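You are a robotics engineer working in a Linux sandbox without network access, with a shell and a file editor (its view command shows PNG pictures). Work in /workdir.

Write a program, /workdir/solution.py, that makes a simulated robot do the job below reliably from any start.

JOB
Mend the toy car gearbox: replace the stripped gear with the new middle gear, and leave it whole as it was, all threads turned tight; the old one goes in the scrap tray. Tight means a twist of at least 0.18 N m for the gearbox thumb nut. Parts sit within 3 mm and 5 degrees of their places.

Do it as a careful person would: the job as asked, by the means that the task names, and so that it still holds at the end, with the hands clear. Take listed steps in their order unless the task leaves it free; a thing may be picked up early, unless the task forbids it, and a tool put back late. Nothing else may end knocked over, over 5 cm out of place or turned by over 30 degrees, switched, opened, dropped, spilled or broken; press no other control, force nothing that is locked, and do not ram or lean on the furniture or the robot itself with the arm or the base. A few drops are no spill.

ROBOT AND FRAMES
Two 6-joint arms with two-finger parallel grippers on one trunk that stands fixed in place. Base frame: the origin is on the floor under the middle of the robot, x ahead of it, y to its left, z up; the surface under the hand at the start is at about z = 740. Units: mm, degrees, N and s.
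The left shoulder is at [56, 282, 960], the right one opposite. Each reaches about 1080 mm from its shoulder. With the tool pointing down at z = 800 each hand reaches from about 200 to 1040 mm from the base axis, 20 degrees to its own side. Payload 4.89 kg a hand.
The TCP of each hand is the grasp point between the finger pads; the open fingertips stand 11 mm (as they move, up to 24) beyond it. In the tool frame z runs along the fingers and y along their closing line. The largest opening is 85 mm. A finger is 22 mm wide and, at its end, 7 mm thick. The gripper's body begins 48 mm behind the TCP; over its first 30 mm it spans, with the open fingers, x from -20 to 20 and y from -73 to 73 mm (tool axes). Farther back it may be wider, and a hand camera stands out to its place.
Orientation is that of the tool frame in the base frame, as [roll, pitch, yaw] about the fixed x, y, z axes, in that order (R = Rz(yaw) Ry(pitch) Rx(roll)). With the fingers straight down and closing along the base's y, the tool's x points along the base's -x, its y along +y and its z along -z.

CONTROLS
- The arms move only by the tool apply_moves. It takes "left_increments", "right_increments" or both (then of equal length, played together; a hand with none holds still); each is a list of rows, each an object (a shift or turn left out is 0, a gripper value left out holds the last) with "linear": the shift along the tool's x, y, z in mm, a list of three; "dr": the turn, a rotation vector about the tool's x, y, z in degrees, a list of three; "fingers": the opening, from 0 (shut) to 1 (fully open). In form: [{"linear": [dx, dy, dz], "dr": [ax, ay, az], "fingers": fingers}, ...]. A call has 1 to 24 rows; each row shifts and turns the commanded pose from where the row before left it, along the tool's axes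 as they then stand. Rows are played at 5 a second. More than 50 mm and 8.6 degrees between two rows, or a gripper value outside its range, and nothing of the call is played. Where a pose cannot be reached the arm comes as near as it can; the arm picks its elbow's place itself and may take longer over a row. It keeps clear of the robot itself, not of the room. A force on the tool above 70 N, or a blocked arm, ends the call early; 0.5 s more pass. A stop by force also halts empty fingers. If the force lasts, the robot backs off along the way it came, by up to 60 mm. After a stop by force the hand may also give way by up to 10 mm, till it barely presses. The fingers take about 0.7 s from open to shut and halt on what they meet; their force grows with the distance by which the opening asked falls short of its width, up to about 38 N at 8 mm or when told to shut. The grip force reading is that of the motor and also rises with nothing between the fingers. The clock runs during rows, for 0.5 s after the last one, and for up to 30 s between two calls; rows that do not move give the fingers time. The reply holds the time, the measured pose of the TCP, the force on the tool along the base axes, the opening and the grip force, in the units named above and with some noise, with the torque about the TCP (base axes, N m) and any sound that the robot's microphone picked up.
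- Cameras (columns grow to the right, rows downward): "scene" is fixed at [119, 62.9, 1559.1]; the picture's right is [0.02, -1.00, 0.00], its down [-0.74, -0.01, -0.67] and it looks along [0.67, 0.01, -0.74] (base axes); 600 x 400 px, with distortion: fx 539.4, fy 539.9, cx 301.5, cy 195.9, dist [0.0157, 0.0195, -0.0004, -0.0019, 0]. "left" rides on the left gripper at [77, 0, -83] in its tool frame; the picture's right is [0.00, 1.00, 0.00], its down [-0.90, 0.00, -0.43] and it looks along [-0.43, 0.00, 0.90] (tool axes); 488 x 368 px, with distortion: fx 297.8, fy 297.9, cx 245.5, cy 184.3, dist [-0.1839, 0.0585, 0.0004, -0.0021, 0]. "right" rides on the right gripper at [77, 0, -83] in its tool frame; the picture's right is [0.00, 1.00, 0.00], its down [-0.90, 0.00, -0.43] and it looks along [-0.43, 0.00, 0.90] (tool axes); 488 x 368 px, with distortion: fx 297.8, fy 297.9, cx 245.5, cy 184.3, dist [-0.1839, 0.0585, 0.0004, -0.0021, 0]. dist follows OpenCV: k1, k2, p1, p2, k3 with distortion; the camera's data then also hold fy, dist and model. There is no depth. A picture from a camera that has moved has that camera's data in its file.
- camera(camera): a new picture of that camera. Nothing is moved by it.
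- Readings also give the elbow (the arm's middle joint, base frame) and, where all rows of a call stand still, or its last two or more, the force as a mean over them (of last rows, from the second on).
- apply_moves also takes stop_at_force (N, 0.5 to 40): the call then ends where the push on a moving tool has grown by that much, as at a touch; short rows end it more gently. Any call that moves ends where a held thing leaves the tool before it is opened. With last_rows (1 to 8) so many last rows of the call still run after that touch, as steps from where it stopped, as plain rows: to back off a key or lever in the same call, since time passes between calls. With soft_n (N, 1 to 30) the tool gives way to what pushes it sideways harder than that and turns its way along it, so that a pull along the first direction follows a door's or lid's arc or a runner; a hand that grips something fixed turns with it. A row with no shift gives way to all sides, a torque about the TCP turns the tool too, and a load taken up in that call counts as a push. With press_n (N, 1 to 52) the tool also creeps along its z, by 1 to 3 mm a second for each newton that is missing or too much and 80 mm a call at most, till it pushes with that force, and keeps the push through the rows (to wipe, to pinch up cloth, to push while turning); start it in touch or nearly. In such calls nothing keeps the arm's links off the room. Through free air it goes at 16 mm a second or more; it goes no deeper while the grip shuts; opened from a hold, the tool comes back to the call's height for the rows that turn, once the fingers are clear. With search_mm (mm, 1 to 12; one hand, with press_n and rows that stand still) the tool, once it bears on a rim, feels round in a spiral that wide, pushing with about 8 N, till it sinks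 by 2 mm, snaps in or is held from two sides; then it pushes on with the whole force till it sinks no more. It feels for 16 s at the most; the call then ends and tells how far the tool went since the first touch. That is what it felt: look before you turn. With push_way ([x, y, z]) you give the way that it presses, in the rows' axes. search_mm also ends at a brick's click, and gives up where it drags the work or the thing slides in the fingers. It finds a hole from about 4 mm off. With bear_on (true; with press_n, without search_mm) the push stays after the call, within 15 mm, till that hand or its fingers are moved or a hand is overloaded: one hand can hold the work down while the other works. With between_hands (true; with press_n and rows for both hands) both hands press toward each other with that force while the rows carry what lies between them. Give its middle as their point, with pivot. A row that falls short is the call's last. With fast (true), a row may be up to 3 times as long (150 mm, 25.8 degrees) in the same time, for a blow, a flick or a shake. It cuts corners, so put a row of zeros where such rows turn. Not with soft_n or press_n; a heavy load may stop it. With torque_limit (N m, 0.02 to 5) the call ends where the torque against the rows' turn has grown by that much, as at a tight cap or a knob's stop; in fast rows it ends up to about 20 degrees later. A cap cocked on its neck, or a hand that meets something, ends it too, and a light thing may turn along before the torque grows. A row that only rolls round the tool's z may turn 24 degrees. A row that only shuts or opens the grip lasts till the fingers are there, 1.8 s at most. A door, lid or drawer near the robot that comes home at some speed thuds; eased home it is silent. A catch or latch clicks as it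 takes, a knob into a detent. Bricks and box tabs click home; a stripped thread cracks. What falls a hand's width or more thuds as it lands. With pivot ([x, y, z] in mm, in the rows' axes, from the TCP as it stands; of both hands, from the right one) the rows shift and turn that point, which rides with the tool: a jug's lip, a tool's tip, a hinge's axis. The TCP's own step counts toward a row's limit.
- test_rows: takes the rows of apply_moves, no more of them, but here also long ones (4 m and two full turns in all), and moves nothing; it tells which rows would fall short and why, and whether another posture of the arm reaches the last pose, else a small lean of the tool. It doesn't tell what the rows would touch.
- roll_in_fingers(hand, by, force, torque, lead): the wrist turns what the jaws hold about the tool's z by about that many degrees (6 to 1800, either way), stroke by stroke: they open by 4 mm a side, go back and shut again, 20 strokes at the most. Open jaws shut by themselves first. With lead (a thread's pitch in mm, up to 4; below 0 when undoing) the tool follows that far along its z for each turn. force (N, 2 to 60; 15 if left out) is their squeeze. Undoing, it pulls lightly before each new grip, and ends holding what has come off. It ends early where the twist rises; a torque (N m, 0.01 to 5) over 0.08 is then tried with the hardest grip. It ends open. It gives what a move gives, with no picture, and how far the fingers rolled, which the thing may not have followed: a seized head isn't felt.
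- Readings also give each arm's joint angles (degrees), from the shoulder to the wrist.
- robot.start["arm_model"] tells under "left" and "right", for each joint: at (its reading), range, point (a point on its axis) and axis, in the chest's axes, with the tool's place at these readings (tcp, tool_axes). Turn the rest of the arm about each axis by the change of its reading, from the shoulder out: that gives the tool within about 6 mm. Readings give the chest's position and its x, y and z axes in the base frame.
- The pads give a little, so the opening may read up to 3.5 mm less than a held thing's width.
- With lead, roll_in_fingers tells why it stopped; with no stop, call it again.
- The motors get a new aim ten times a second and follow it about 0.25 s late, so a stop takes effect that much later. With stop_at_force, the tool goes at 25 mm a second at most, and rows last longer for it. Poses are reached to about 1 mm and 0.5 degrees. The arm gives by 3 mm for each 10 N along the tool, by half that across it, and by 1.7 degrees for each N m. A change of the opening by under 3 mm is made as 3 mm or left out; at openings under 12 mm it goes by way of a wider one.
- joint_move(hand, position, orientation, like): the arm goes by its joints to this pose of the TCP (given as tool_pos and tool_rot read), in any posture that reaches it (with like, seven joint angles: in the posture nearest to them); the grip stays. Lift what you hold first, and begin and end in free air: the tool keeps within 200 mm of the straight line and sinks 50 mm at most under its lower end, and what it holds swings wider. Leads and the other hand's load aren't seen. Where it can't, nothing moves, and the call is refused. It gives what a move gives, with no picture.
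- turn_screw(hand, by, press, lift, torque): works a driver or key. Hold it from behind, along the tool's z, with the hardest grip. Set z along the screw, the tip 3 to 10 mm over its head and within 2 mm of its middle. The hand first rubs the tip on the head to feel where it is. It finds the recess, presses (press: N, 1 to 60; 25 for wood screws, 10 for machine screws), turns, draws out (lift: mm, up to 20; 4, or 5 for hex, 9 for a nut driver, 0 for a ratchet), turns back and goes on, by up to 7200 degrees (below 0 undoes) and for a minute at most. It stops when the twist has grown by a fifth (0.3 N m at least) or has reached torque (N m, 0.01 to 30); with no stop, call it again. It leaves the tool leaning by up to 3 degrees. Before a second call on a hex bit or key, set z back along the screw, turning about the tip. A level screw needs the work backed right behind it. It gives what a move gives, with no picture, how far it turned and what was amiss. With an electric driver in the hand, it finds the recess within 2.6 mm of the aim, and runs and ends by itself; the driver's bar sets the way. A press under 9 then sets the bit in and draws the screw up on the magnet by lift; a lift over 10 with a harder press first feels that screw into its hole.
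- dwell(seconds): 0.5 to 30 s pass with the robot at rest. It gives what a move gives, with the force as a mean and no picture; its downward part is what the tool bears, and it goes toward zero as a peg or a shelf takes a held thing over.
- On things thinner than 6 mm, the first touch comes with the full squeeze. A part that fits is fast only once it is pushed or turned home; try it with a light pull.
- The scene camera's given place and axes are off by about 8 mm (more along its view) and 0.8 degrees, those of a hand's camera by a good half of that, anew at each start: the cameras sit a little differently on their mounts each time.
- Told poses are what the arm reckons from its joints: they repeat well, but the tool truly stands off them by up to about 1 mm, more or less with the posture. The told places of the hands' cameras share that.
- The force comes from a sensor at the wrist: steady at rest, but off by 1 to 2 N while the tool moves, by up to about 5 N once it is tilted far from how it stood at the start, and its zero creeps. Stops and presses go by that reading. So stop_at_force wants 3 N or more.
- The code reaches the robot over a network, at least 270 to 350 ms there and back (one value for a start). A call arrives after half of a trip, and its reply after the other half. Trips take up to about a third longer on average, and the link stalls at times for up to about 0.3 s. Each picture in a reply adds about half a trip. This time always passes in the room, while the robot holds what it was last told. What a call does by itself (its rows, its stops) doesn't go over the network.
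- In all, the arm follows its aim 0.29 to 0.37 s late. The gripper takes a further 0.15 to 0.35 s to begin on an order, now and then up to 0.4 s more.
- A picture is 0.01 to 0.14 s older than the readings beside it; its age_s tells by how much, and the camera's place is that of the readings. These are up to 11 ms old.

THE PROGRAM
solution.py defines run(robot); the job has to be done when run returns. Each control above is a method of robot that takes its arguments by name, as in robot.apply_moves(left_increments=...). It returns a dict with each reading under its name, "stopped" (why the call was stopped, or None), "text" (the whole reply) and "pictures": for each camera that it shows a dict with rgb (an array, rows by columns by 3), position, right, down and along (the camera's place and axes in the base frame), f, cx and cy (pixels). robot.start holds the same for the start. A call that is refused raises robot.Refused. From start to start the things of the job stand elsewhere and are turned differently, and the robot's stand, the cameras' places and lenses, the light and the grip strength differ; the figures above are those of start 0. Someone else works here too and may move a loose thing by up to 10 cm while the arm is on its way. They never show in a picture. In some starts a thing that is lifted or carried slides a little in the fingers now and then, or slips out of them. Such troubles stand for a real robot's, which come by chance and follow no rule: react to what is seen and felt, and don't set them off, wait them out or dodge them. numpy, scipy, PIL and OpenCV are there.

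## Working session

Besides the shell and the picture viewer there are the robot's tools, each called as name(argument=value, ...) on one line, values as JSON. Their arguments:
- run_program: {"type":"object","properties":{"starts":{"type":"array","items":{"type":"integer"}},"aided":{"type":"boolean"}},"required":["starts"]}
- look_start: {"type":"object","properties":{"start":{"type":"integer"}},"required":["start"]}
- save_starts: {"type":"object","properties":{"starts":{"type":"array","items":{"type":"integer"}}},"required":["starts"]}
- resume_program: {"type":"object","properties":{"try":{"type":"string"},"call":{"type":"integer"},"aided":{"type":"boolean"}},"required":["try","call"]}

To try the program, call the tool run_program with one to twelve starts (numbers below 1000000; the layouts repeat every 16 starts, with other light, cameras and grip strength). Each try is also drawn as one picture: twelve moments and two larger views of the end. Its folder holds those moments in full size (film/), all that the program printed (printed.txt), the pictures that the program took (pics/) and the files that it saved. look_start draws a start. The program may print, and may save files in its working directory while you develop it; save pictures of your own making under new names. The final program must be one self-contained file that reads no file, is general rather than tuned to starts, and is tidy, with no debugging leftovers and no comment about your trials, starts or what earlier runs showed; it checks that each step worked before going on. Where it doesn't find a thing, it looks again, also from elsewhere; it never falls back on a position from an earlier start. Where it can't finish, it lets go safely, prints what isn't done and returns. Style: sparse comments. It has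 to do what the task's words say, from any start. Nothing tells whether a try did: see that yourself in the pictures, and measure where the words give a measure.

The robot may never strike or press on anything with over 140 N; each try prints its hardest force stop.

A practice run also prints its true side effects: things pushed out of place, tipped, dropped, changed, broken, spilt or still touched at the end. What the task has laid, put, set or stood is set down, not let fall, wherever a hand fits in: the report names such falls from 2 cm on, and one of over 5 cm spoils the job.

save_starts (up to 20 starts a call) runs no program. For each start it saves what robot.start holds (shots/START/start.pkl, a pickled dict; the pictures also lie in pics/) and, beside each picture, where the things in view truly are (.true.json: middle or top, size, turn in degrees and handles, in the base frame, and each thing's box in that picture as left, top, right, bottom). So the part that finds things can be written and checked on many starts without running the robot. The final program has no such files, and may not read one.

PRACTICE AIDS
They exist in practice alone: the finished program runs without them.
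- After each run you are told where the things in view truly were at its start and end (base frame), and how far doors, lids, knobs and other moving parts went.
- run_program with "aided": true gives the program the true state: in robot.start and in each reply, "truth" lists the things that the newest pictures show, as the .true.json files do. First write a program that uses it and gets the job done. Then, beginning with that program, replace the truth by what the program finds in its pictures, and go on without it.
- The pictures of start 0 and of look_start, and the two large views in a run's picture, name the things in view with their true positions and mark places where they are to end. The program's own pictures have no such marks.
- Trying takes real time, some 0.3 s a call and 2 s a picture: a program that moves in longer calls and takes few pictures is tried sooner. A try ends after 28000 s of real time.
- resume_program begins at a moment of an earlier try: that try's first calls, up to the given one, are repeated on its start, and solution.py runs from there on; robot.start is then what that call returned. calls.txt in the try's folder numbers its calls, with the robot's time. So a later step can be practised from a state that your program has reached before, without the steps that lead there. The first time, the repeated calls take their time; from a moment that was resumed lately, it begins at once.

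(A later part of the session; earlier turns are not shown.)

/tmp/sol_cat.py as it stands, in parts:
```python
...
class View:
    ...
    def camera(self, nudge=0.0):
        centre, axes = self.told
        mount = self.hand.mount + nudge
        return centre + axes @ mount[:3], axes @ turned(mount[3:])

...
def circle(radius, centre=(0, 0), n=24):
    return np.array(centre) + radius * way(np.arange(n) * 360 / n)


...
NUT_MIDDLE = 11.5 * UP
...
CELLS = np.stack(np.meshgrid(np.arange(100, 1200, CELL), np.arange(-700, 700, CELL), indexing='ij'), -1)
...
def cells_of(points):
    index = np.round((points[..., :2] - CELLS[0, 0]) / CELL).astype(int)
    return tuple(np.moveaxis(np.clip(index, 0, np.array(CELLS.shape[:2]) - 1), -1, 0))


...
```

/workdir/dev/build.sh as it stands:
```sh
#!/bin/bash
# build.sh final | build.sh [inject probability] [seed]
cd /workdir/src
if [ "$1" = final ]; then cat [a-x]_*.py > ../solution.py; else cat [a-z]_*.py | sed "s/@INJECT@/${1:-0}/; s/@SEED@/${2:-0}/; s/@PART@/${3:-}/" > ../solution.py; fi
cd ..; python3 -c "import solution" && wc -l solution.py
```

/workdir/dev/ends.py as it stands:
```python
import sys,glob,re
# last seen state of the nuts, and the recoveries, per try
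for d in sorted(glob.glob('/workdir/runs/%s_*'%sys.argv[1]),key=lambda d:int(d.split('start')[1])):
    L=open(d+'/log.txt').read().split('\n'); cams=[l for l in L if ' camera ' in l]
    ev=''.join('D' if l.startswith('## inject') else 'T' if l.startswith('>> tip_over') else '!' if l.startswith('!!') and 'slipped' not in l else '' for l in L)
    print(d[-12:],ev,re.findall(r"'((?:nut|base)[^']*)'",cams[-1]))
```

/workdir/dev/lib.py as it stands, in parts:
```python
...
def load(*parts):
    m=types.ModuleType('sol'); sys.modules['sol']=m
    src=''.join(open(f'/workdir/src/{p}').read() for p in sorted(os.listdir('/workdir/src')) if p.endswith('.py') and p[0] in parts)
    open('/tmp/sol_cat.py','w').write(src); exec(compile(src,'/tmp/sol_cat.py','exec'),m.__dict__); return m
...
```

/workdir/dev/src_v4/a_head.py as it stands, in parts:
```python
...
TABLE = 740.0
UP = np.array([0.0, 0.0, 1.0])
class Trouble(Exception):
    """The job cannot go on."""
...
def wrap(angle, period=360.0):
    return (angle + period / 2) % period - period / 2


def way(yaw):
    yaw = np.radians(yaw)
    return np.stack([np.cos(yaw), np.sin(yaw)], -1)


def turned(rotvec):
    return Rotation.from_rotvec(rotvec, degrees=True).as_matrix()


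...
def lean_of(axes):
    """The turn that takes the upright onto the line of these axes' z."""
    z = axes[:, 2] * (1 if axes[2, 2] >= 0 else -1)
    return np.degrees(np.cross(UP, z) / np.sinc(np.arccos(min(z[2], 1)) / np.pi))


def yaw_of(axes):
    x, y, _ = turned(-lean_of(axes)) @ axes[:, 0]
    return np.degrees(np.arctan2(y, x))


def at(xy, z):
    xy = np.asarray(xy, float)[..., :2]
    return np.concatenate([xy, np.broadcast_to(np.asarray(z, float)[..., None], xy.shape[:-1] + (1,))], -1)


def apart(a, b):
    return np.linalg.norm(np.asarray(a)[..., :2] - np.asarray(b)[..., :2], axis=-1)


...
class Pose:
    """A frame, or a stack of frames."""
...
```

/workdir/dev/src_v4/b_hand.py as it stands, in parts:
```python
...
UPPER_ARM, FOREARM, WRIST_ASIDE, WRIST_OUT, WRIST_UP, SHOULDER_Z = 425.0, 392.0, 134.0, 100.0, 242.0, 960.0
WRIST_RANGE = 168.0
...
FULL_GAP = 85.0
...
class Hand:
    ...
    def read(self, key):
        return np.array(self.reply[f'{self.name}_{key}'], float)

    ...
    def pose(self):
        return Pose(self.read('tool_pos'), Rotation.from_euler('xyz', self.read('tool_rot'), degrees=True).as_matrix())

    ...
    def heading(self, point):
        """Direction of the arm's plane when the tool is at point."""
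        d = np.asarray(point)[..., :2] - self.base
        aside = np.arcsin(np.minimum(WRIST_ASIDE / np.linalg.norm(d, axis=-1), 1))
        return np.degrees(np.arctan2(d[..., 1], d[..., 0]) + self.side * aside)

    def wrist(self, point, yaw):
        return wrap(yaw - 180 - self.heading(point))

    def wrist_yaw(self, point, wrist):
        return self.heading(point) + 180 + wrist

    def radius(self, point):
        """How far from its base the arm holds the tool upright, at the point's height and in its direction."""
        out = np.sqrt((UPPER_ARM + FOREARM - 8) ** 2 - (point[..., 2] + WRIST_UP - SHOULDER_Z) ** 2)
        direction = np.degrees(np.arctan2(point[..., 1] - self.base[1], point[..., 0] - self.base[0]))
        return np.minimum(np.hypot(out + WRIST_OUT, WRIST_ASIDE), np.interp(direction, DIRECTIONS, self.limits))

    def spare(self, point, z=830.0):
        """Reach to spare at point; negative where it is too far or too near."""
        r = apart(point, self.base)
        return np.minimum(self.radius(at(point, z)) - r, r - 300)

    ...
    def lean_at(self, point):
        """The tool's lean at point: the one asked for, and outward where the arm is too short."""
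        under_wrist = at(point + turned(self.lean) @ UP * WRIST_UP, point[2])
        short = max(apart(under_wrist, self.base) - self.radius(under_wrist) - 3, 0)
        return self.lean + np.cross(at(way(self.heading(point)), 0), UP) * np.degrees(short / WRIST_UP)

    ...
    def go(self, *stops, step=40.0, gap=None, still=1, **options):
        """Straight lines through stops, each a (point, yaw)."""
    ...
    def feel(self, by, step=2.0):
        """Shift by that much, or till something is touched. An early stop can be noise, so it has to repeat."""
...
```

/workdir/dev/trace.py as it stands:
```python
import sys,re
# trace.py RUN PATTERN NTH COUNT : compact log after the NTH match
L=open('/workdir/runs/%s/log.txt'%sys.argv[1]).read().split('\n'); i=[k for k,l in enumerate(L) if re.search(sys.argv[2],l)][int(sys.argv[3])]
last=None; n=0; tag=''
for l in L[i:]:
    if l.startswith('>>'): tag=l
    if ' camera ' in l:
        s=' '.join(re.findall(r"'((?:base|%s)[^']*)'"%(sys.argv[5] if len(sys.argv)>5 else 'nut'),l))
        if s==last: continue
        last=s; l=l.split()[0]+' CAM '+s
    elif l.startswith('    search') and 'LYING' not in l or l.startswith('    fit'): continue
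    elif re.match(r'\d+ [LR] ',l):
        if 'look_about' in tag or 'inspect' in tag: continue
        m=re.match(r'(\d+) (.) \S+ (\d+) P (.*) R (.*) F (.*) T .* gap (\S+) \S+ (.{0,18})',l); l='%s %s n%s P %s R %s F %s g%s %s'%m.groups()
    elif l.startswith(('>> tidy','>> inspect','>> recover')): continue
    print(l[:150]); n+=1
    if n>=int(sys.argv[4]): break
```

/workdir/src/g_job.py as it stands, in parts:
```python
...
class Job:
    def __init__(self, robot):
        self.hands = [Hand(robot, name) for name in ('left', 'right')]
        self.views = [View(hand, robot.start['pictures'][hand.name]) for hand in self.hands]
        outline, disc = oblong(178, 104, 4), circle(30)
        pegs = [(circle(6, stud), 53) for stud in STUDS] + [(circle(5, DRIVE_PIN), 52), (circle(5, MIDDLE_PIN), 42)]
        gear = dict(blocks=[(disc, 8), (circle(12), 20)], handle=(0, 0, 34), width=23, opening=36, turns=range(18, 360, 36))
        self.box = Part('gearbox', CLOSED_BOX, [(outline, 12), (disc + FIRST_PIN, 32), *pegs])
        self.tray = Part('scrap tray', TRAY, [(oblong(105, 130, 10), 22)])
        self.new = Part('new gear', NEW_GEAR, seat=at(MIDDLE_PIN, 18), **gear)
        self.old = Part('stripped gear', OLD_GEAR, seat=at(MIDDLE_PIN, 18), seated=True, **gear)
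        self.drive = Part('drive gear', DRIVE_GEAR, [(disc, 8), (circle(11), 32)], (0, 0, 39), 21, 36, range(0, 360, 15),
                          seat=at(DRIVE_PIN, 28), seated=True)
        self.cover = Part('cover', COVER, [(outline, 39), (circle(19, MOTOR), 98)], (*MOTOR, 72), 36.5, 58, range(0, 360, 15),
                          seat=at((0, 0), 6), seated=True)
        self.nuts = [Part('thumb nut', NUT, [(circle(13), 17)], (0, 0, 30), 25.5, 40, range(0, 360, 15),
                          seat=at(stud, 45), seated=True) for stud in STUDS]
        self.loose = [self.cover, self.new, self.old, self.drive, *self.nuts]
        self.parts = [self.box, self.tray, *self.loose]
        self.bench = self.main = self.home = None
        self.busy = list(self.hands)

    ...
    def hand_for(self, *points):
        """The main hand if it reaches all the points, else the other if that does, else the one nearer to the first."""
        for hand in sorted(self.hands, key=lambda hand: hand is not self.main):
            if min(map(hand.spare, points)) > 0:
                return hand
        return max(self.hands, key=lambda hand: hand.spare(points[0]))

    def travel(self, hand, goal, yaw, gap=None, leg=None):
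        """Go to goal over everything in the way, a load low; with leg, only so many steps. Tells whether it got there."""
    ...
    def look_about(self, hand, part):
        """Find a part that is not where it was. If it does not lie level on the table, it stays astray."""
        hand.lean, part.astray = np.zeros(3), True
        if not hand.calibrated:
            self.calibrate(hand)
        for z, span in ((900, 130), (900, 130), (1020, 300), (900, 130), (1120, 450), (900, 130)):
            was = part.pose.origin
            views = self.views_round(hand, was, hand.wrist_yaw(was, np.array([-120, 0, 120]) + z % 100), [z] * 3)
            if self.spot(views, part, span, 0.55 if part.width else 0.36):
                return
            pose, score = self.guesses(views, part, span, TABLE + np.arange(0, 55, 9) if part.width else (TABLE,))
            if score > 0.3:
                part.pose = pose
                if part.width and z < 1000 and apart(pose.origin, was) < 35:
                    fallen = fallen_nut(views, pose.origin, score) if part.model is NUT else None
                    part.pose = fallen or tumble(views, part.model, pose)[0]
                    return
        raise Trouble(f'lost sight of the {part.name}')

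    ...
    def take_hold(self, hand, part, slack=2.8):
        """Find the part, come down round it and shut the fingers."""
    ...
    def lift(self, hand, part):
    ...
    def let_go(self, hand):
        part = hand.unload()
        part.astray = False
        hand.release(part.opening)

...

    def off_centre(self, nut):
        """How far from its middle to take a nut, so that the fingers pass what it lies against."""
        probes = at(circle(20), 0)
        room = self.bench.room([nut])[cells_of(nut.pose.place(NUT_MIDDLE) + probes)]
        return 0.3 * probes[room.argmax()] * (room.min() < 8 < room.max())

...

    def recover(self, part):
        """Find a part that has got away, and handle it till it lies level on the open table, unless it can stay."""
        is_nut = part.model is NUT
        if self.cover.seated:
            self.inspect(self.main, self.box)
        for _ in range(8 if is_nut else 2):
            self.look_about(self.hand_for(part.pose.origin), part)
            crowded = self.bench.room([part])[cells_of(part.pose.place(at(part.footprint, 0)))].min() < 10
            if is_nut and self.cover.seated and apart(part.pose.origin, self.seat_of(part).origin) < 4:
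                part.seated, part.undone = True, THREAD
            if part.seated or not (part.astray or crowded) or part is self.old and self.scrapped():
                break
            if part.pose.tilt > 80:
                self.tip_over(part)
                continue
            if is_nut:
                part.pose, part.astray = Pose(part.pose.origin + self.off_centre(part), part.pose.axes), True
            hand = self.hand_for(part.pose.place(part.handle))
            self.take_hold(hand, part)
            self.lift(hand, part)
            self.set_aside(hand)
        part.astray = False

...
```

```bash
cd /workdir; python3 - <<'EOF'
def edit(p,*pairs):
    s=open(p).read()
    for a,b in pairs:
        assert s.count(a)==1,(s.count(a),a); s=s.replace(a,b)
    open(p,'w').write(s)
s=open('src/g_job.py').read()
old=s[s.index('    def off_centre(self'):s.index('    def recover(self')]
edit('src/g_job.py',
(old,'''    # ---- setbacks

    def aim_clear(self, nut):
        """Aim off the middle of a nut that lies against something, and close the fingers along that."""
        probes = at(circle(20), 0)
        room = self.bench.room([nut])[cells_of(nut.pose.place(NUT_MIDDLE) + probes)]
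        if room.min() < 8 < room.max():
            away = bearing(room @ probes)
            nut.pose, nut.liked, nut.astray = Pose(nut.pose.origin + at(7 * way(away), 0), nut.pose.axes), (away, 180), True

    def can_lean(self, hand, nut, place, yaw, lean):
        """Whether the hand can come down to the table there, leaning that far toward its camera."""
        point = at(place, TABLE + 22)
        hand.lean = leaning(yaw, lean)
        lowest = self.bench.lowest(hand, [(point, yaw)], FULL_GAP, [nut])[0]
        hand.lean = np.zeros(3)
        return lowest < point[2] and abs(hand.wrist(point, yaw)) < WRIST_RANGE - 20 and hand.spare(point) > 0

    def place_to_lean(self, hand, nut, lean):
        """The nearest open place, and a yaw, with room to lean also a little way off."""
        places = CELLS[::6, ::6][self.bench.room([nut])[::6, ::6] > 30]
        for place in sorted(places[hand.spare(places) > 40], key=lambda place: apart(place, nut.pose.origin)):
            for yaw in hand.wrist_yaw(place, np.array([-90, 90, -65, 65, -115, 115])):
                if all(self.can_lean(hand, nut, near, yaw, lean) for near in circle(12, place, 4)):
                    return at(place, TABLE + 55), yaw
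        raise Trouble('no room to set the thumb nut upright')

    def tip_over(self, nut):
        """Tip a nut from its top onto its side, or from there onto its foot. With no room for that, move it."""
        middle, axis = nut.pose.place(NUT_MIDDLE), nut.pose.axes[:, 2]
        hand = self.hand_for(middle)
        heading = bearing(axis) if axis[2] > -0.5 else hand.wrist_yaw(middle, 90)
        # The hand cannot lean by a right angle, so it already leans toward the nut's top as it takes it.
        tips = self.can_lean(hand, nut, middle, heading, 20)
        point, yaw = self.place_to_lean(hand, nut, -57 if tips else 20)
        nut.pose = Pose(middle, turned(UP * heading) @ turned([0, 20 * tips, 0])) @ Pose(-NUT_MIDDLE, np.eye(3))
        nut.liked = heading, 360 if tips else 180
        if not tips:
            self.aim_clear(nut)
        self.take_hold(hand, nut, slack=10)
        turn = wrap(hand.yaw - heading)
        self.lift(hand, nut)
        self.travel(hand, point, yaw + turn)
        if tips and abs(turn) < 20:
            hand.lean = leaning(yaw, -57)
            hand.go((point, yaw + turn))
        hand.feel(-UP * 38)
        self.let_go(hand)

'''),
('''            if is_nut:
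                part.pose, part.astray = Pose(part.pose.origin + self.off_centre(part), part.pose.axes), True
''','''            if is_nut:
                self.aim_clear(part)
'''),
("25.5, 40, range(0, 360, 15),","25.5, 40, range(0, 360, 5),"),
("if part.width and z < 1000 and apart(pose.origin, was) < 35:","if score > 0.48 and part.width and z < 1000 and apart(pose.origin, was) < 35:"),
)
edit('src/a_head.py',
('''def turned(rotvec):''','''def bearing(vector):
    return np.degrees(np.arctan2(vector[..., 1], vector[..., 0]))


def turned(rotvec):'''),
('''def yaw_of(axes):
    x, y, _ = turned(-lean_of(axes)) @ axes[:, 0]
    return np.degrees(np.arctan2(y, x))
''','''def leaning(yaw, angle):
    """The turn that leans the upright toward yaw."""
    return angle * at(way(yaw + 90), 0)


def yaw_of(axes):
    return bearing(turned(-lean_of(axes)) @ axes[:, 0])
'''))
edit('src/b_hand.py',
('''        aside = np.arcsin(np.minimum(WRIST_ASIDE / np.linalg.norm(d, axis=-1), 1))
        return np.degrees(np.arctan2(d[..., 1], d[..., 0]) + self.side * aside)
''','''        return bearing(d) + self.side * np.degrees(np.arcsin(np.minimum(WRIST_ASIDE / np.linalg.norm(d, axis=-1), 1)))
'''),
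('''        direction = np.degrees(np.arctan2(point[..., 1] - self.base[1], point[..., 0] - self.base[0]))
''','''        direction = bearing(point[..., :2] - self.base)
'''),
("return self.lean + np.cross(at(way(self.heading(point)), 0), UP) * np.degrees(short / WRIST_UP)","return self.lean - leaning(self.heading(point), np.degrees(short / WRIST_UP))"),
)
EOF
python3 - <<'EOF'
import sys; sys.path.insert(0,'/workdir/dev')
from lib import *
m=load(*'abcdefg')
print(m.leaning(30,20), 20*np.cross(m.UP,m.at(m.way(30),0)), -m.leaning(30,5), np.cross(m.at(m.way(30),0),m.UP)*5)
EOF
dev/build.sh 4 3 nut
```

```text
[-10.          17.32050808   0.        ] [-10.          17.32050808   0.        ] [ 2.5        -4.33012702 -0.        ] [ 2.5        -4.33012702  0.        ]
1556 solution.py
```

run_program(starts=[102,104,209,123,112,113,114,115], aided=true)

```text
start 102: the program ran to its end; ended at 1376 s after 541 calls; force stops 0; side effects: none; picture: runs/041_start102/film.png
truly, at the start (base frame, mm): gearbox base middle [696.0, -126.0, 766.0], turned -104.0 degrees; middle gear middle [690.0, 135.0, 750.0], turned 168.0 degrees; drive gear middle [683.0, -176.0, 782.0], turned -104.0 degrees; gearbox cover middle [696.0, -126.0, 793.0], turned -104.0 degrees; gearbox thumb nut middle [656.0, -118.0, 793.0], turned -104.0 degrees; gearbox thumb nut middle [734.0, -137.0, 793.0], turned -104.0 degrees; scrap tray inside top [495.0, -28.0, 744.0], turned -135.0 degrees; scrap tray middle [495.0, -28.0, 751.0], turned -135.0 degrees; gearbox leaflet middle [930.0, -219.0, 873.0], turned -139.0 degrees
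truly, at the end (base frame, mm): gearbox base middle [695.0, -127.0, 766.0], turned -104.0 degrees; middle gear middle [691.0, -140.0, 768.0], turned -142.0 degrees; drive gear middle [682.0, -177.0, 782.0], turned -104.0 degrees; gearbox cover middle [695.0, -127.0, 793.0], turned -104.0 degrees; gearbox thumb nut middle [656.0, -119.0, 793.0], turned 52.0 degrees; gearbox thumb nut middle [733.0, -138.0, 793.0], turned -116.0 degrees; stripped gear middle [494.0, -28.0, 754.0], turned -87.0 degrees; scrap tray inside top [495.0, -28.0, 744.0], turned -135.0 degrees
the thumb nut slipped out of the fingers; trying again
the thumb nut slipped out of the fingers; trying again
the thumb nut slipped out of the fingers; trying again
the thumb nut slipped out of the fingers; trying again

start 104: the program ran to its end; ended at 810 s after 331 calls; force stops 0; side effects: none; picture: runs/041_start104/film.png
truly, at the start (base frame, mm): gearbox base middle [555.0, -163.0, 766.0], turned -103.0 degrees; middle gear middle [685.0, 18.0, 750.0], turned 151.0 degrees; drive gear middle [544.0, -212.0, 782.0], turned -103.0 degrees; gearbox cover middle [555.0, -163.0, 793.0], turned -103.0 degrees; gearbox thumb nut middle [516.0, -155.0, 793.0], turned -103.0 degrees; gearbox thumb nut middle [594.0, -173.0, 793.0], turned -103.0 degrees; scrap tray inside top [389.0, -64.0, 744.0], turned -135.0 degrees; scrap tray middle [389.0, -64.0, 751.0], turned -135.0 degrees
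truly, at the end (base frame, mm): gearbox base middle [555.0, -160.0, 766.0], turned -101.0 degrees; middle gear middle [685.0, 18.0, 750.0], turned 151.0 degrees; drive gear middle [545.0, -209.0, 782.0], turned -101.0 degrees; gearbox cover middle [555.0, -159.0, 793.0], turned -101.0 degrees; gearbox thumb nut middle [425.0, -184.0, 751.0], turned -80.0 degrees; gearbox thumb nut middle [653.0, -173.0, 748.0], turned 51.0 degrees; scrap tray inside top [389.0, -64.0, 744.0], turned -135.0 degrees
the thumb nut slipped out of the fingers; trying again
the thumb nut slipped out of the fingers; trying again
the fingers did not get hold of the thumb nut; trying again
the fingers did not get hold of the thumb nut; trying again
the fingers did not get hold of the thumb nut; trying again
the fingers did not get hold of the thumb nut; trying again
the fingers did not get hold of the thumb nut; trying again
the fingers did not get hold of the thumb nut; trying again
the fingers did not get hold of the thumb nut; trying again
the fingers did not get hold of the thumb nut; trying again
the fingers did not get hold of the thumb nut; trying again
the fingers did not get hold of the thumb nut; trying again
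the fingers did not get hold of the thumb nut; trying again
Stopped: too many setbacks. Not done: take off the thumb nut; take off the cover; take off the drive gear; put the stripped gear in the scrap tray; fit the new gear; fit the drive gear; fit the cover; screw the thumb nut tight; screw the thumb nut tight; slide the gearbox back to where it stood.

start 209: the program ran to its end; ended at 1362 s after 604 calls; force stops 0; side effects: none; picture: runs/041_start209/film.png
truly, at the start (base frame, mm): gearbox base middle [631.0, -186.0, 766.0], turned -113.0 degrees; middle gear middle [707.0, 95.0, 750.0], turned 117.0 degrees; drive gear middle [612.0, -233.0, 782.0], turned -113.0 degrees; gearbox cover middle [631.0, -186.0, 793.0], turned -113.0 degrees; gearbox thumb nut middle [594.0, -171.0, 793.0], turned -113.0 degrees; gearbox thumb nut middle [668.0, -202.0, 793.0], turned -113.0 degrees; scrap tray inside top [389.0, -134.0, 744.0], turned -135.0 degrees; gearbox leaflet middle [861.0, -337.0, 873.0], turned -123.0 degrees; scrap tray middle [389.0, -134.0, 751.0], turned -135.0 degrees
truly, at the end (base frame, mm): gearbox base middle [630.0, -186.0, 766.0], turned -113.0 degrees; middle gear middle [626.0, -198.0, 768.0], turned 133.0 degrees; drive gear middle [611.0, -233.0, 782.0], turned -99.0 degrees; gearbox cover middle [631.0, -187.0, 793.0], turned -113.0 degrees; gearbox thumb nut middle [593.0, -172.0, 793.0], turned -131.0 degrees; gearbox thumb nut middle [667.0, -203.0, 793.0], turned 102.0 degrees; stripped gear middle [389.0, -134.0, 754.0], turned -93.0 degrees; scrap tray inside top [389.0, -134.0, 744.0], turned -135.0 degrees
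the thumb nut slipped out of the fingers; trying again
the thumb nut slipped out of the fingers; trying again
the cover has slid in the fingers; trying again
the thumb nut slipped out of the fingers; trying again
the thumb nut slipped out of the fingers; trying again

start 123: the program ran to its end; ended at 1966 s after 807 calls; force stops 0; side effects: none; picture: runs/041_start123/film.png
truly, at the start (base frame, mm): gearbox base middle [650.0, -221.0, 766.0], turned -140.0 degrees; middle gear middle [732.0, -73.0, 750.0], turned 56.0 degrees; drive gear middle [611.0, -253.0, 782.0], turned -140.0 degrees; gearbox cover middle [650.0, -221.0, 793.0], turned -140.0 degrees; gearbox thumb nut middle [624.0, -191.0, 793.0], turned -140.0 degrees; gearbox thumb nut middle [675.0, -252.0, 793.0], turned -140.0 degrees; scrap tray inside top [583.0, -39.0, 744.0], turned -65.0 degrees; scrap tray middle [583.0, -39.0, 751.0], turned -65.0 degrees; gearbox leaflet middle [858.0, -341.0, 873.0], turned -140.0 degrees
truly, at the end (base frame, mm): gearbox base middle [649.0, -222.0, 766.0], turned -140.0 degrees; middle gear middle [639.0, -230.0, 768.0], turned 3.0 degrees; drive gear middle [610.0, -254.0, 782.0], turned -140.0 degrees; gearbox cover middle [649.0, -221.0, 793.0], turned -140.0 degrees; gearbox thumb nut middle [623.0, -192.0, 793.0], turned -82.0 degrees; gearbox thumb nut middle [674.0, -253.0, 793.0], turned 81.0 degrees; stripped gear middle [583.0, -39.0, 754.0], turned -123.0 degrees; scrap tray inside top [583.0, -39.0, 744.0], turned -65.0 degrees
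the thumb nut slipped out of the fingers; trying again
the thumb nut slipped out of the fingers; trying again
the thumb nut slipped out of the fingers; trying again
the thumb nut slipped out of the fingers; trying again
the fingers did not get hold of the thumb nut; trying again

start 112: the program ran to its end; ended at 1805 s after 731 calls; force stops 0; side effects: none; picture: runs/041_start112/film.png
truly, at the start (base frame, mm): gearbox base middle [814.0, 3.0, 766.0], turned -131.0 degrees; middle gear middle [865.0, 166.0, 750.0], turned -5.0 degrees; drive gear middle [781.0, -36.0, 782.0], turned -131.0 degrees; gearbox cover middle [814.0, 3.0, 793.0], turned -131.0 degrees; gearbox thumb nut middle [784.0, 28.0, 793.0], turned -131.0 degrees; gearbox thumb nut middle [844.0, -25.0, 793.0], turned -131.0 degrees; scrap tray inside top [621.0, 128.0, 744.0], turned -15.0 degrees; gearbox leaflet middle [899.0, -187.0, 873.0], turned -130.0 degrees; scrap tray middle [621.0, 128.0, 751.0], turned -15.0 degrees
truly, at the end (base frame, mm): gearbox base middle [814.0, 2.0, 766.0], turned -132.0 degrees; drive gear middle [780.0, -36.0, 782.0], turned -118.0 degrees; gearbox cover middle [815.0, 2.0, 793.0], turned -131.0 degrees; gearbox thumb nut middle [783.0, 28.0, 793.0], turned 26.0 degrees; gearbox thumb nut middle [843.0, -25.0, 793.0], turned -160.0 degrees; stripped gear middle [622.0, 128.0, 754.0], turned -123.0 degrees; scrap tray inside top [621.0, 128.0, 744.0], turned -15.0 degrees
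the thumb nut slipped out of the fingers; trying again
the fingers did not get hold of the thumb nut; trying again
the fingers did not get hold of the thumb nut; trying again
the fingers did not get hold of the thumb nut; trying again
the fingers did not get hold of the thumb nut; trying again
the fingers did not get hold of the thumb nut; trying again
the fingers did not get hold of the thumb nut; trying again
the thumb nut slipped out of the fingers; trying again
the thumb nut slipped out of the fingers; trying again
the thumb nut slipped out of the fingers; trying again

start 113: the program ran to its end; ended at 1438 s after 577 calls; force stops 0; side effects: none; picture: runs/041_start113/film.png
truly, at the start (base frame, mm): gearbox base middle [631.0, -186.0, 766.0], turned -113.0 degrees; middle gear middle [707.0, 95.0, 750.0], turned 117.0 degrees; drive gear middle [612.0, -233.0, 782.0], turned -113.0 degrees; gearbox cover middle [631.0, -186.0, 793.0], turned -113.0 degrees; gearbox thumb nut middle [594.0, -172.0, 793.0], turned -113.0 degrees; gearbox thumb nut middle [668.0, -202.0, 793.0], turned -113.0 degrees; scrap tray inside top [389.0, -134.0, 744.0], turned -135.0 degrees; gearbox leaflet middle [861.0, -337.0, 873.0], turned -123.0 degrees; scrap tray middle [389.0, -134.0, 751.0], turned -135.0 degrees; circuit breaker middle [880.0, 74.0, 777.0], turned -135.0 degrees; circuit breaker middle [911.0, 115.0, 777.0], turned -135.0 degrees
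truly, at the end (base frame, mm): gearbox base middle [631.0, -187.0, 766.0], turned -112.0 degrees; middle gear middle [626.0, -199.0, 768.0], turned 105.0 degrees; drive gear middle [611.0, -234.0, 782.0], turned -100.0 degrees; gearbox cover middle [630.0, -186.0, 793.0], turned -113.0 degrees; gearbox thumb nut middle [593.0, -172.0, 793.0], turned -80.0 degrees; gearbox thumb nut middle [667.0, -203.0, 793.0], turned -111.0 degrees; stripped gear middle [389.0, -134.0, 754.0], turned -94.0 degrees; scrap tray inside top [389.0, -135.0, 744.0], turned -135.0 degrees
the thumb nut slipped out of the fingers; trying again
the thumb nut slipped out of the fingers; trying again
the fingers did not get hold of the thumb nut; trying again
the thumb nut slipped out of the fingers; trying again
the thumb nut slipped out of the fingers; trying again

start 114: the program ran to its end; ended at 1228 s after 497 calls; force stops 0; side effects: none; picture: runs/041_start114/film.png
truly, at the start (base frame, mm): gearbox base middle [671.0, 39.0, 766.0], turned -177.0 degrees; middle gear middle [748.0, -174.0, 750.0], turned 84.0 degrees; drive gear middle [620.0, 36.0, 782.0], turned -177.0 degrees; gearbox cover middle [671.0, 39.0, 793.0], turned -177.0 degrees; gearbox thumb nut middle [668.0, 79.0, 793.0], turned -177.0 degrees; gearbox thumb nut middle [673.0, -1.0, 793.0], turned -177.0 degrees; scrap tray inside top [424.0, -99.0, 744.0], turned -135.0 degrees; gearbox leaflet middle [876.0, -320.0, 873.0], turned -145.0 degrees; scrap tray middle [424.0, -99.0, 751.0], turned -135.0 degrees; circuit breaker middle [916.0, 110.0, 777.0], turned -135.0 degrees; circuit breaker middle [946.0, 150.0, 777.0], turned -135.0 degrees
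truly, at the end (base frame, mm): gearbox base middle [670.0, 38.0, 766.0], turned -176.0 degrees; drive gear middle [620.0, 35.0, 782.0], turned -177.0 degrees; gearbox cover middle [671.0, 39.0, 793.0], turned -176.0 degrees; gearbox thumb nut middle [667.0, 78.0, 793.0], turned 165.0 degrees; gearbox thumb nut middle [672.0, -2.0, 793.0], turned -118.0 degrees; stripped gear middle [424.0, -99.0, 754.0], turned 162.0 degrees; scrap tray inside top [424.0, -99.0, 744.0], turned -135.0 degrees
the thumb nut slipped out of the fingers; trying again
the thumb nut slipped out of the fingers; trying again
the thumb nut slipped out of the fingers; trying again
the thumb nut slipped out of the fingers; trying again

start 115: the program ran to its end; ended at 1827 s after 750 calls; force stops 0; side effects: none; picture: runs/041_start115/film.png
truly, at the start (base frame, mm): gearbox base middle [736.0, 18.0, 766.0], turned 44.0 degrees; middle gear middle [807.0, -141.0, 750.0], turned -28.0 degrees; drive gear middle [773.0, 54.0, 782.0], turned 44.0 degrees; gearbox cover middle [736.0, 18.0, 793.0], turned 44.0 degrees; gearbox thumb nut middle [765.0, -10.0, 793.0], turned 44.0 degrees; gearbox thumb nut middle [709.0, 48.0, 793.0], turned 44.0 degrees; scrap tray inside top [930.0, 120.0, 744.0], turned 90.0 degrees; gearbox leaflet middle [461.0, -48.0, 873.0], turned 97.0 degrees; earth leakage switch middle [610.0, -420.0, 777.0], turned 90.0 degrees; circuit breaker middle [730.0, -375.0, 777.0], turned 90.0 degrees; blank module middle [612.0, -490.0, 773.0], turned 90.0 degrees; circuit breaker middle [737.0, -425.0, 777.0], turned 90.0 degrees; circuit breaker middle [732.0, -475.0, 777.0], turned 90.0 degrees; main switch middle [615.0, -560.0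, 777.0], turned 90.0 degrees; circuit breaker middle [735.0, -525.0, 777.0], turned 90.0 degrees
truly, at the end (base frame, mm): gearbox base middle [736.0, 19.0, 766.0], turned 45.0 degrees; drive gear middle [772.0, 54.0, 782.0], turned -32.0 degrees; gearbox cover middle [737.0, 18.0, 793.0], turned 44.0 degrees; gearbox thumb nut middle [765.0, -9.0, 793.0], turned -116.0 degrees; gearbox thumb nut middle [709.0, 48.0, 793.0], turned 55.0 degrees; stripped gear middle [929.0, 120.0, 754.0], turned 33.0 degrees; scrap tray inside top [930.0, 120.0, 744.0], turned 90.0 degrees; fuse box leaflet middle [411.0, -795.0, 873.0], turned 90.0 degrees; blank module middle [612.0, -490.0, 773.0], turned 90.0 degrees; main switch middle [615.0, -560.0, 777.0], turned 90.0 degrees; earth leakage switch middle [610.0, -420.0, 777.0], turned 90.0 degrees
the thumb nut slipped out of the fingers; trying again
the thumb nut slipped out of the fingers; trying again
the thumb nut slipped out of the fingers; trying again
the thumb nut slipped out of the fingers; trying again
```

```bash
cd /workdir; python3 dev/ends.py 041; python3 dev/trace.py 041_start104 '## inject' 1 60 | grep -E "CAM|tumble|LYING.*740|>> (tip|set)|stopped|n3 P.* g(0|[0-3][0-9])\." | cut -c1-125 | head -16; echo; python3 dev/trace.py 041_start112 '## inject' 0 130 | grep -E "CAM|tumble|LYING.*740|>> (tip|set)|stopped|n3 P.* g(0|[0-3][0-9])\." | cut -c1-125 | head -36
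```

```text
041_start102 DTTTTTTDDD ['base 695 -127 766 y-104 t0', 'nut 656 -119 793 y52 t0', 'nut 733 -138 793 y-116 t0']
041_start104 DD!!!!!!!!!!! ['base 555 -160 766 y-101 t0', 'nut 426 -184 751 y-80 t44', 'nut 653 -173 748 y51 t0']
041_start112 DT!T!T!T!T!T!TDTTTTTTTTDD ['base 814 2 766 y-132 t0', 'nut 783 28 793 y26 t180', 'nut 843 -25 793 y-160 t0']
041_start113 DTTDTTT!TTTDD ['base 631 -187 766 y-112 t0', 'nut 593 -172 793 y-80 t0', 'nut 667 -203 793 y-111 t0']
041_start114 DDDTTD ['base 670 38 766 y-176 t0', 'nut 667 78 793 y165 t0', 'nut 672 -2 793 y-118 t0']
041_start115 DTTTTTTTDDTDTTTT ['base 736 19 766 y45 t0', 'nut 765 -9 793 y-116 t0', 'nut 709 48 793 y55 t0']
041_start123 DDTTTTTTTTDDTTTTTTTT!TT ['base 649 -222 766 y-140 t0', 'nut 623 -192 793 y-82 t0', 'nut 674 -253 793 y81 t0']
041_start209 DD!DTTD ['base 630 -186 766 y-113 t0', 'nut 593 -172 793 y-131 t0', 'nut 667 -203 793 y102 t0']
109 CAM base 555 -160 766 y-101 t0 nut 428 -186 751 y-79 t44 nut 653 -173 748 y51 t0
    search LYING_NUT -> (426.4 -186.4 740.0 y-132.0 t0.0) score 0.56
    tumble NUT (427.4 -185.4 740.0 y-19.0 t0.0) -> (427.9 -185.9 744.0 y-19.1 t9.3) score 0.94
130 R n3 P 423.9 -186.5 769.3 R 174.3 -7.4 51.4 F -0.33 0.28 0.79 g28.5  
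137 CAM base 555 -160 766 y-101 t0 nut 428 -185 751 y-79 t44 nut 653 -173 748 y51 t0
    search LYING_NUT -> (426.9 -185.9 740.0 y-132.0 t0.0) score 0.57
    tumble NUT (425.9 -185.9 740.0 y-19.1 t0.0) -> (427.4 -185.4 743.0 y-19.1 t9.0) score 0.94
151 R n3 P 422.8 -185.6 768.2 R 172.6 -4.9 56.4 F -0.02 0.6 0.2 g28.5  
158 CAM base 555 -160 766 y-101 t0 nut 427 -185 751 y-79 t44 nut 653 -173 748 y51 t0
    search LYING_NUT -> (425.4 -185.4 740.0 y-132.0 t0.0) score 0.57
    tumble NUT (425.4 -185.4 740.0 y-19.1 t0.0) -> (426.9 -184.9 744.0 y-19.1 t9.0) score 0.94
172 R n3 P 423.0 -184.8 769.8 R 172.6 -5.0 56.1 F -0.4 0.72 0.66 g28.5  

67 CAM base 815 3 766 y-131 t0 nut 784 28 793 y-131 t0 nut 920 282 752 y-13 t90
    search LYING_NUT -> (920.4 285.8 740.0 y78.0 t0.0) score 0.80
>> tip_over thumb nut
95 L n8 P 924.9 303.4 800.6 R -180.0 20.0 78.0 F 0.5 0.8 -0.6 g52.5 stopped in row 4 (
96 L n6 P 924.8 303.4 800.5 R -180.0 20.0 78.0 F 0.2 0.9 0.0 g52.5 stopped in row 3 (
    search LYING_NUT -> (920.6 285.9 740.0 y78.0 t0.0) score 0.79
>> tip_over thumb nut
113 L n8 P 924.7 302.9 800.5 R 179.8 19.8 77.9 F 0.4 1.0 -0.4 g52.5 stopped in row 5 (
114 L n6 P 924.4 302.8 800.3 R 179.9 19.8 77.9 F 1.3 1.4 -0.5 g52.5 stopped in row 3 (
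    search LYING_NUT -> (920.8 286.1 740.0 y78.0 t0.0) score 0.80
>> tip_over thumb nut
131 L n8 P 925.1 303.4 800.0 R 180.0 20.1 77.9 F 0.2 1.2 -0.4 g52.5 stopped in row 4 (
132 L n6 P 925.1 303.1 799.7 R 180.0 20.1 77.9 F 0.3 0.9 0.0 g52.5 stopped in row 2 (
    search LYING_NUT -> (921.0 286.2 740.0 y78.0 t0.0) score 0.79
>> tip_over thumb nut
149 L n8 P 925.0 302.6 799.5 R 179.8 20.0 78.1 F 0.1 0.9 0.1 g52.5 stopped in row 5 (
150 L n6 P 924.9 302.7 799.2 R 179.8 20.0 78.1 F -0.7 1.0 0.5 g52.5 stopped in row 3 (
    search LYING_NUT -> (921.2 285.4 740.0 y72.0 t0.0) score 0.78
>> tip_over thumb nut
167 L n8 P 926.4 301.8 800.1 R 176.6 19.6 61.5 F 0.9 1.4 -0.9 g52.5 stopped in row 4 (
168 L n6 P 926.0 300.6 797.6 R 176.6 19.6 61.5 F 0.1 1.3 -0.1 g52.5 stopped in row 3 (
    search LYING_NUT -> (921.0 285.7 740.0 y72.0 t0.0) score 0.79
>> tip_over thumb nut
185 L n8 P 926.6 301.5 797.3 R 176.4 19.9 61.3 F 0.9 1.0 -0.7 g52.5 stopped in row 5 (
186 L n6 P 926.5 301.0 796.6 R 176.3 19.9 61.3 F 0.1 1.3 -0.1 g52.5 stopped in row 3 (
    search LYING_NUT -> (920.7 285.9 740.0 y78.0 t0.0) score 0.79
>> tip_over thumb nut
208 L n3 P 922.0 290.8 766.0 R 180.0 19.9 77.9 F 0.77 1.3 -0.28 g26.0  
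213 L n21 P 916.2 284.1 762.3 R -179.8 -56.9 -90.4 F 1.0 2.0 -2.8 g26.0 stopped in row 19 
217 CAM base 815 3 766 y-131 t0 nut 784 28 793 y-131 t0 nut 916 277 748 y-144 t0
230 L n3 P 784.7 28.9 815.7 R 179.9 0.0 -130.9 F 0.65 0.18 0.99 g24.7  
```

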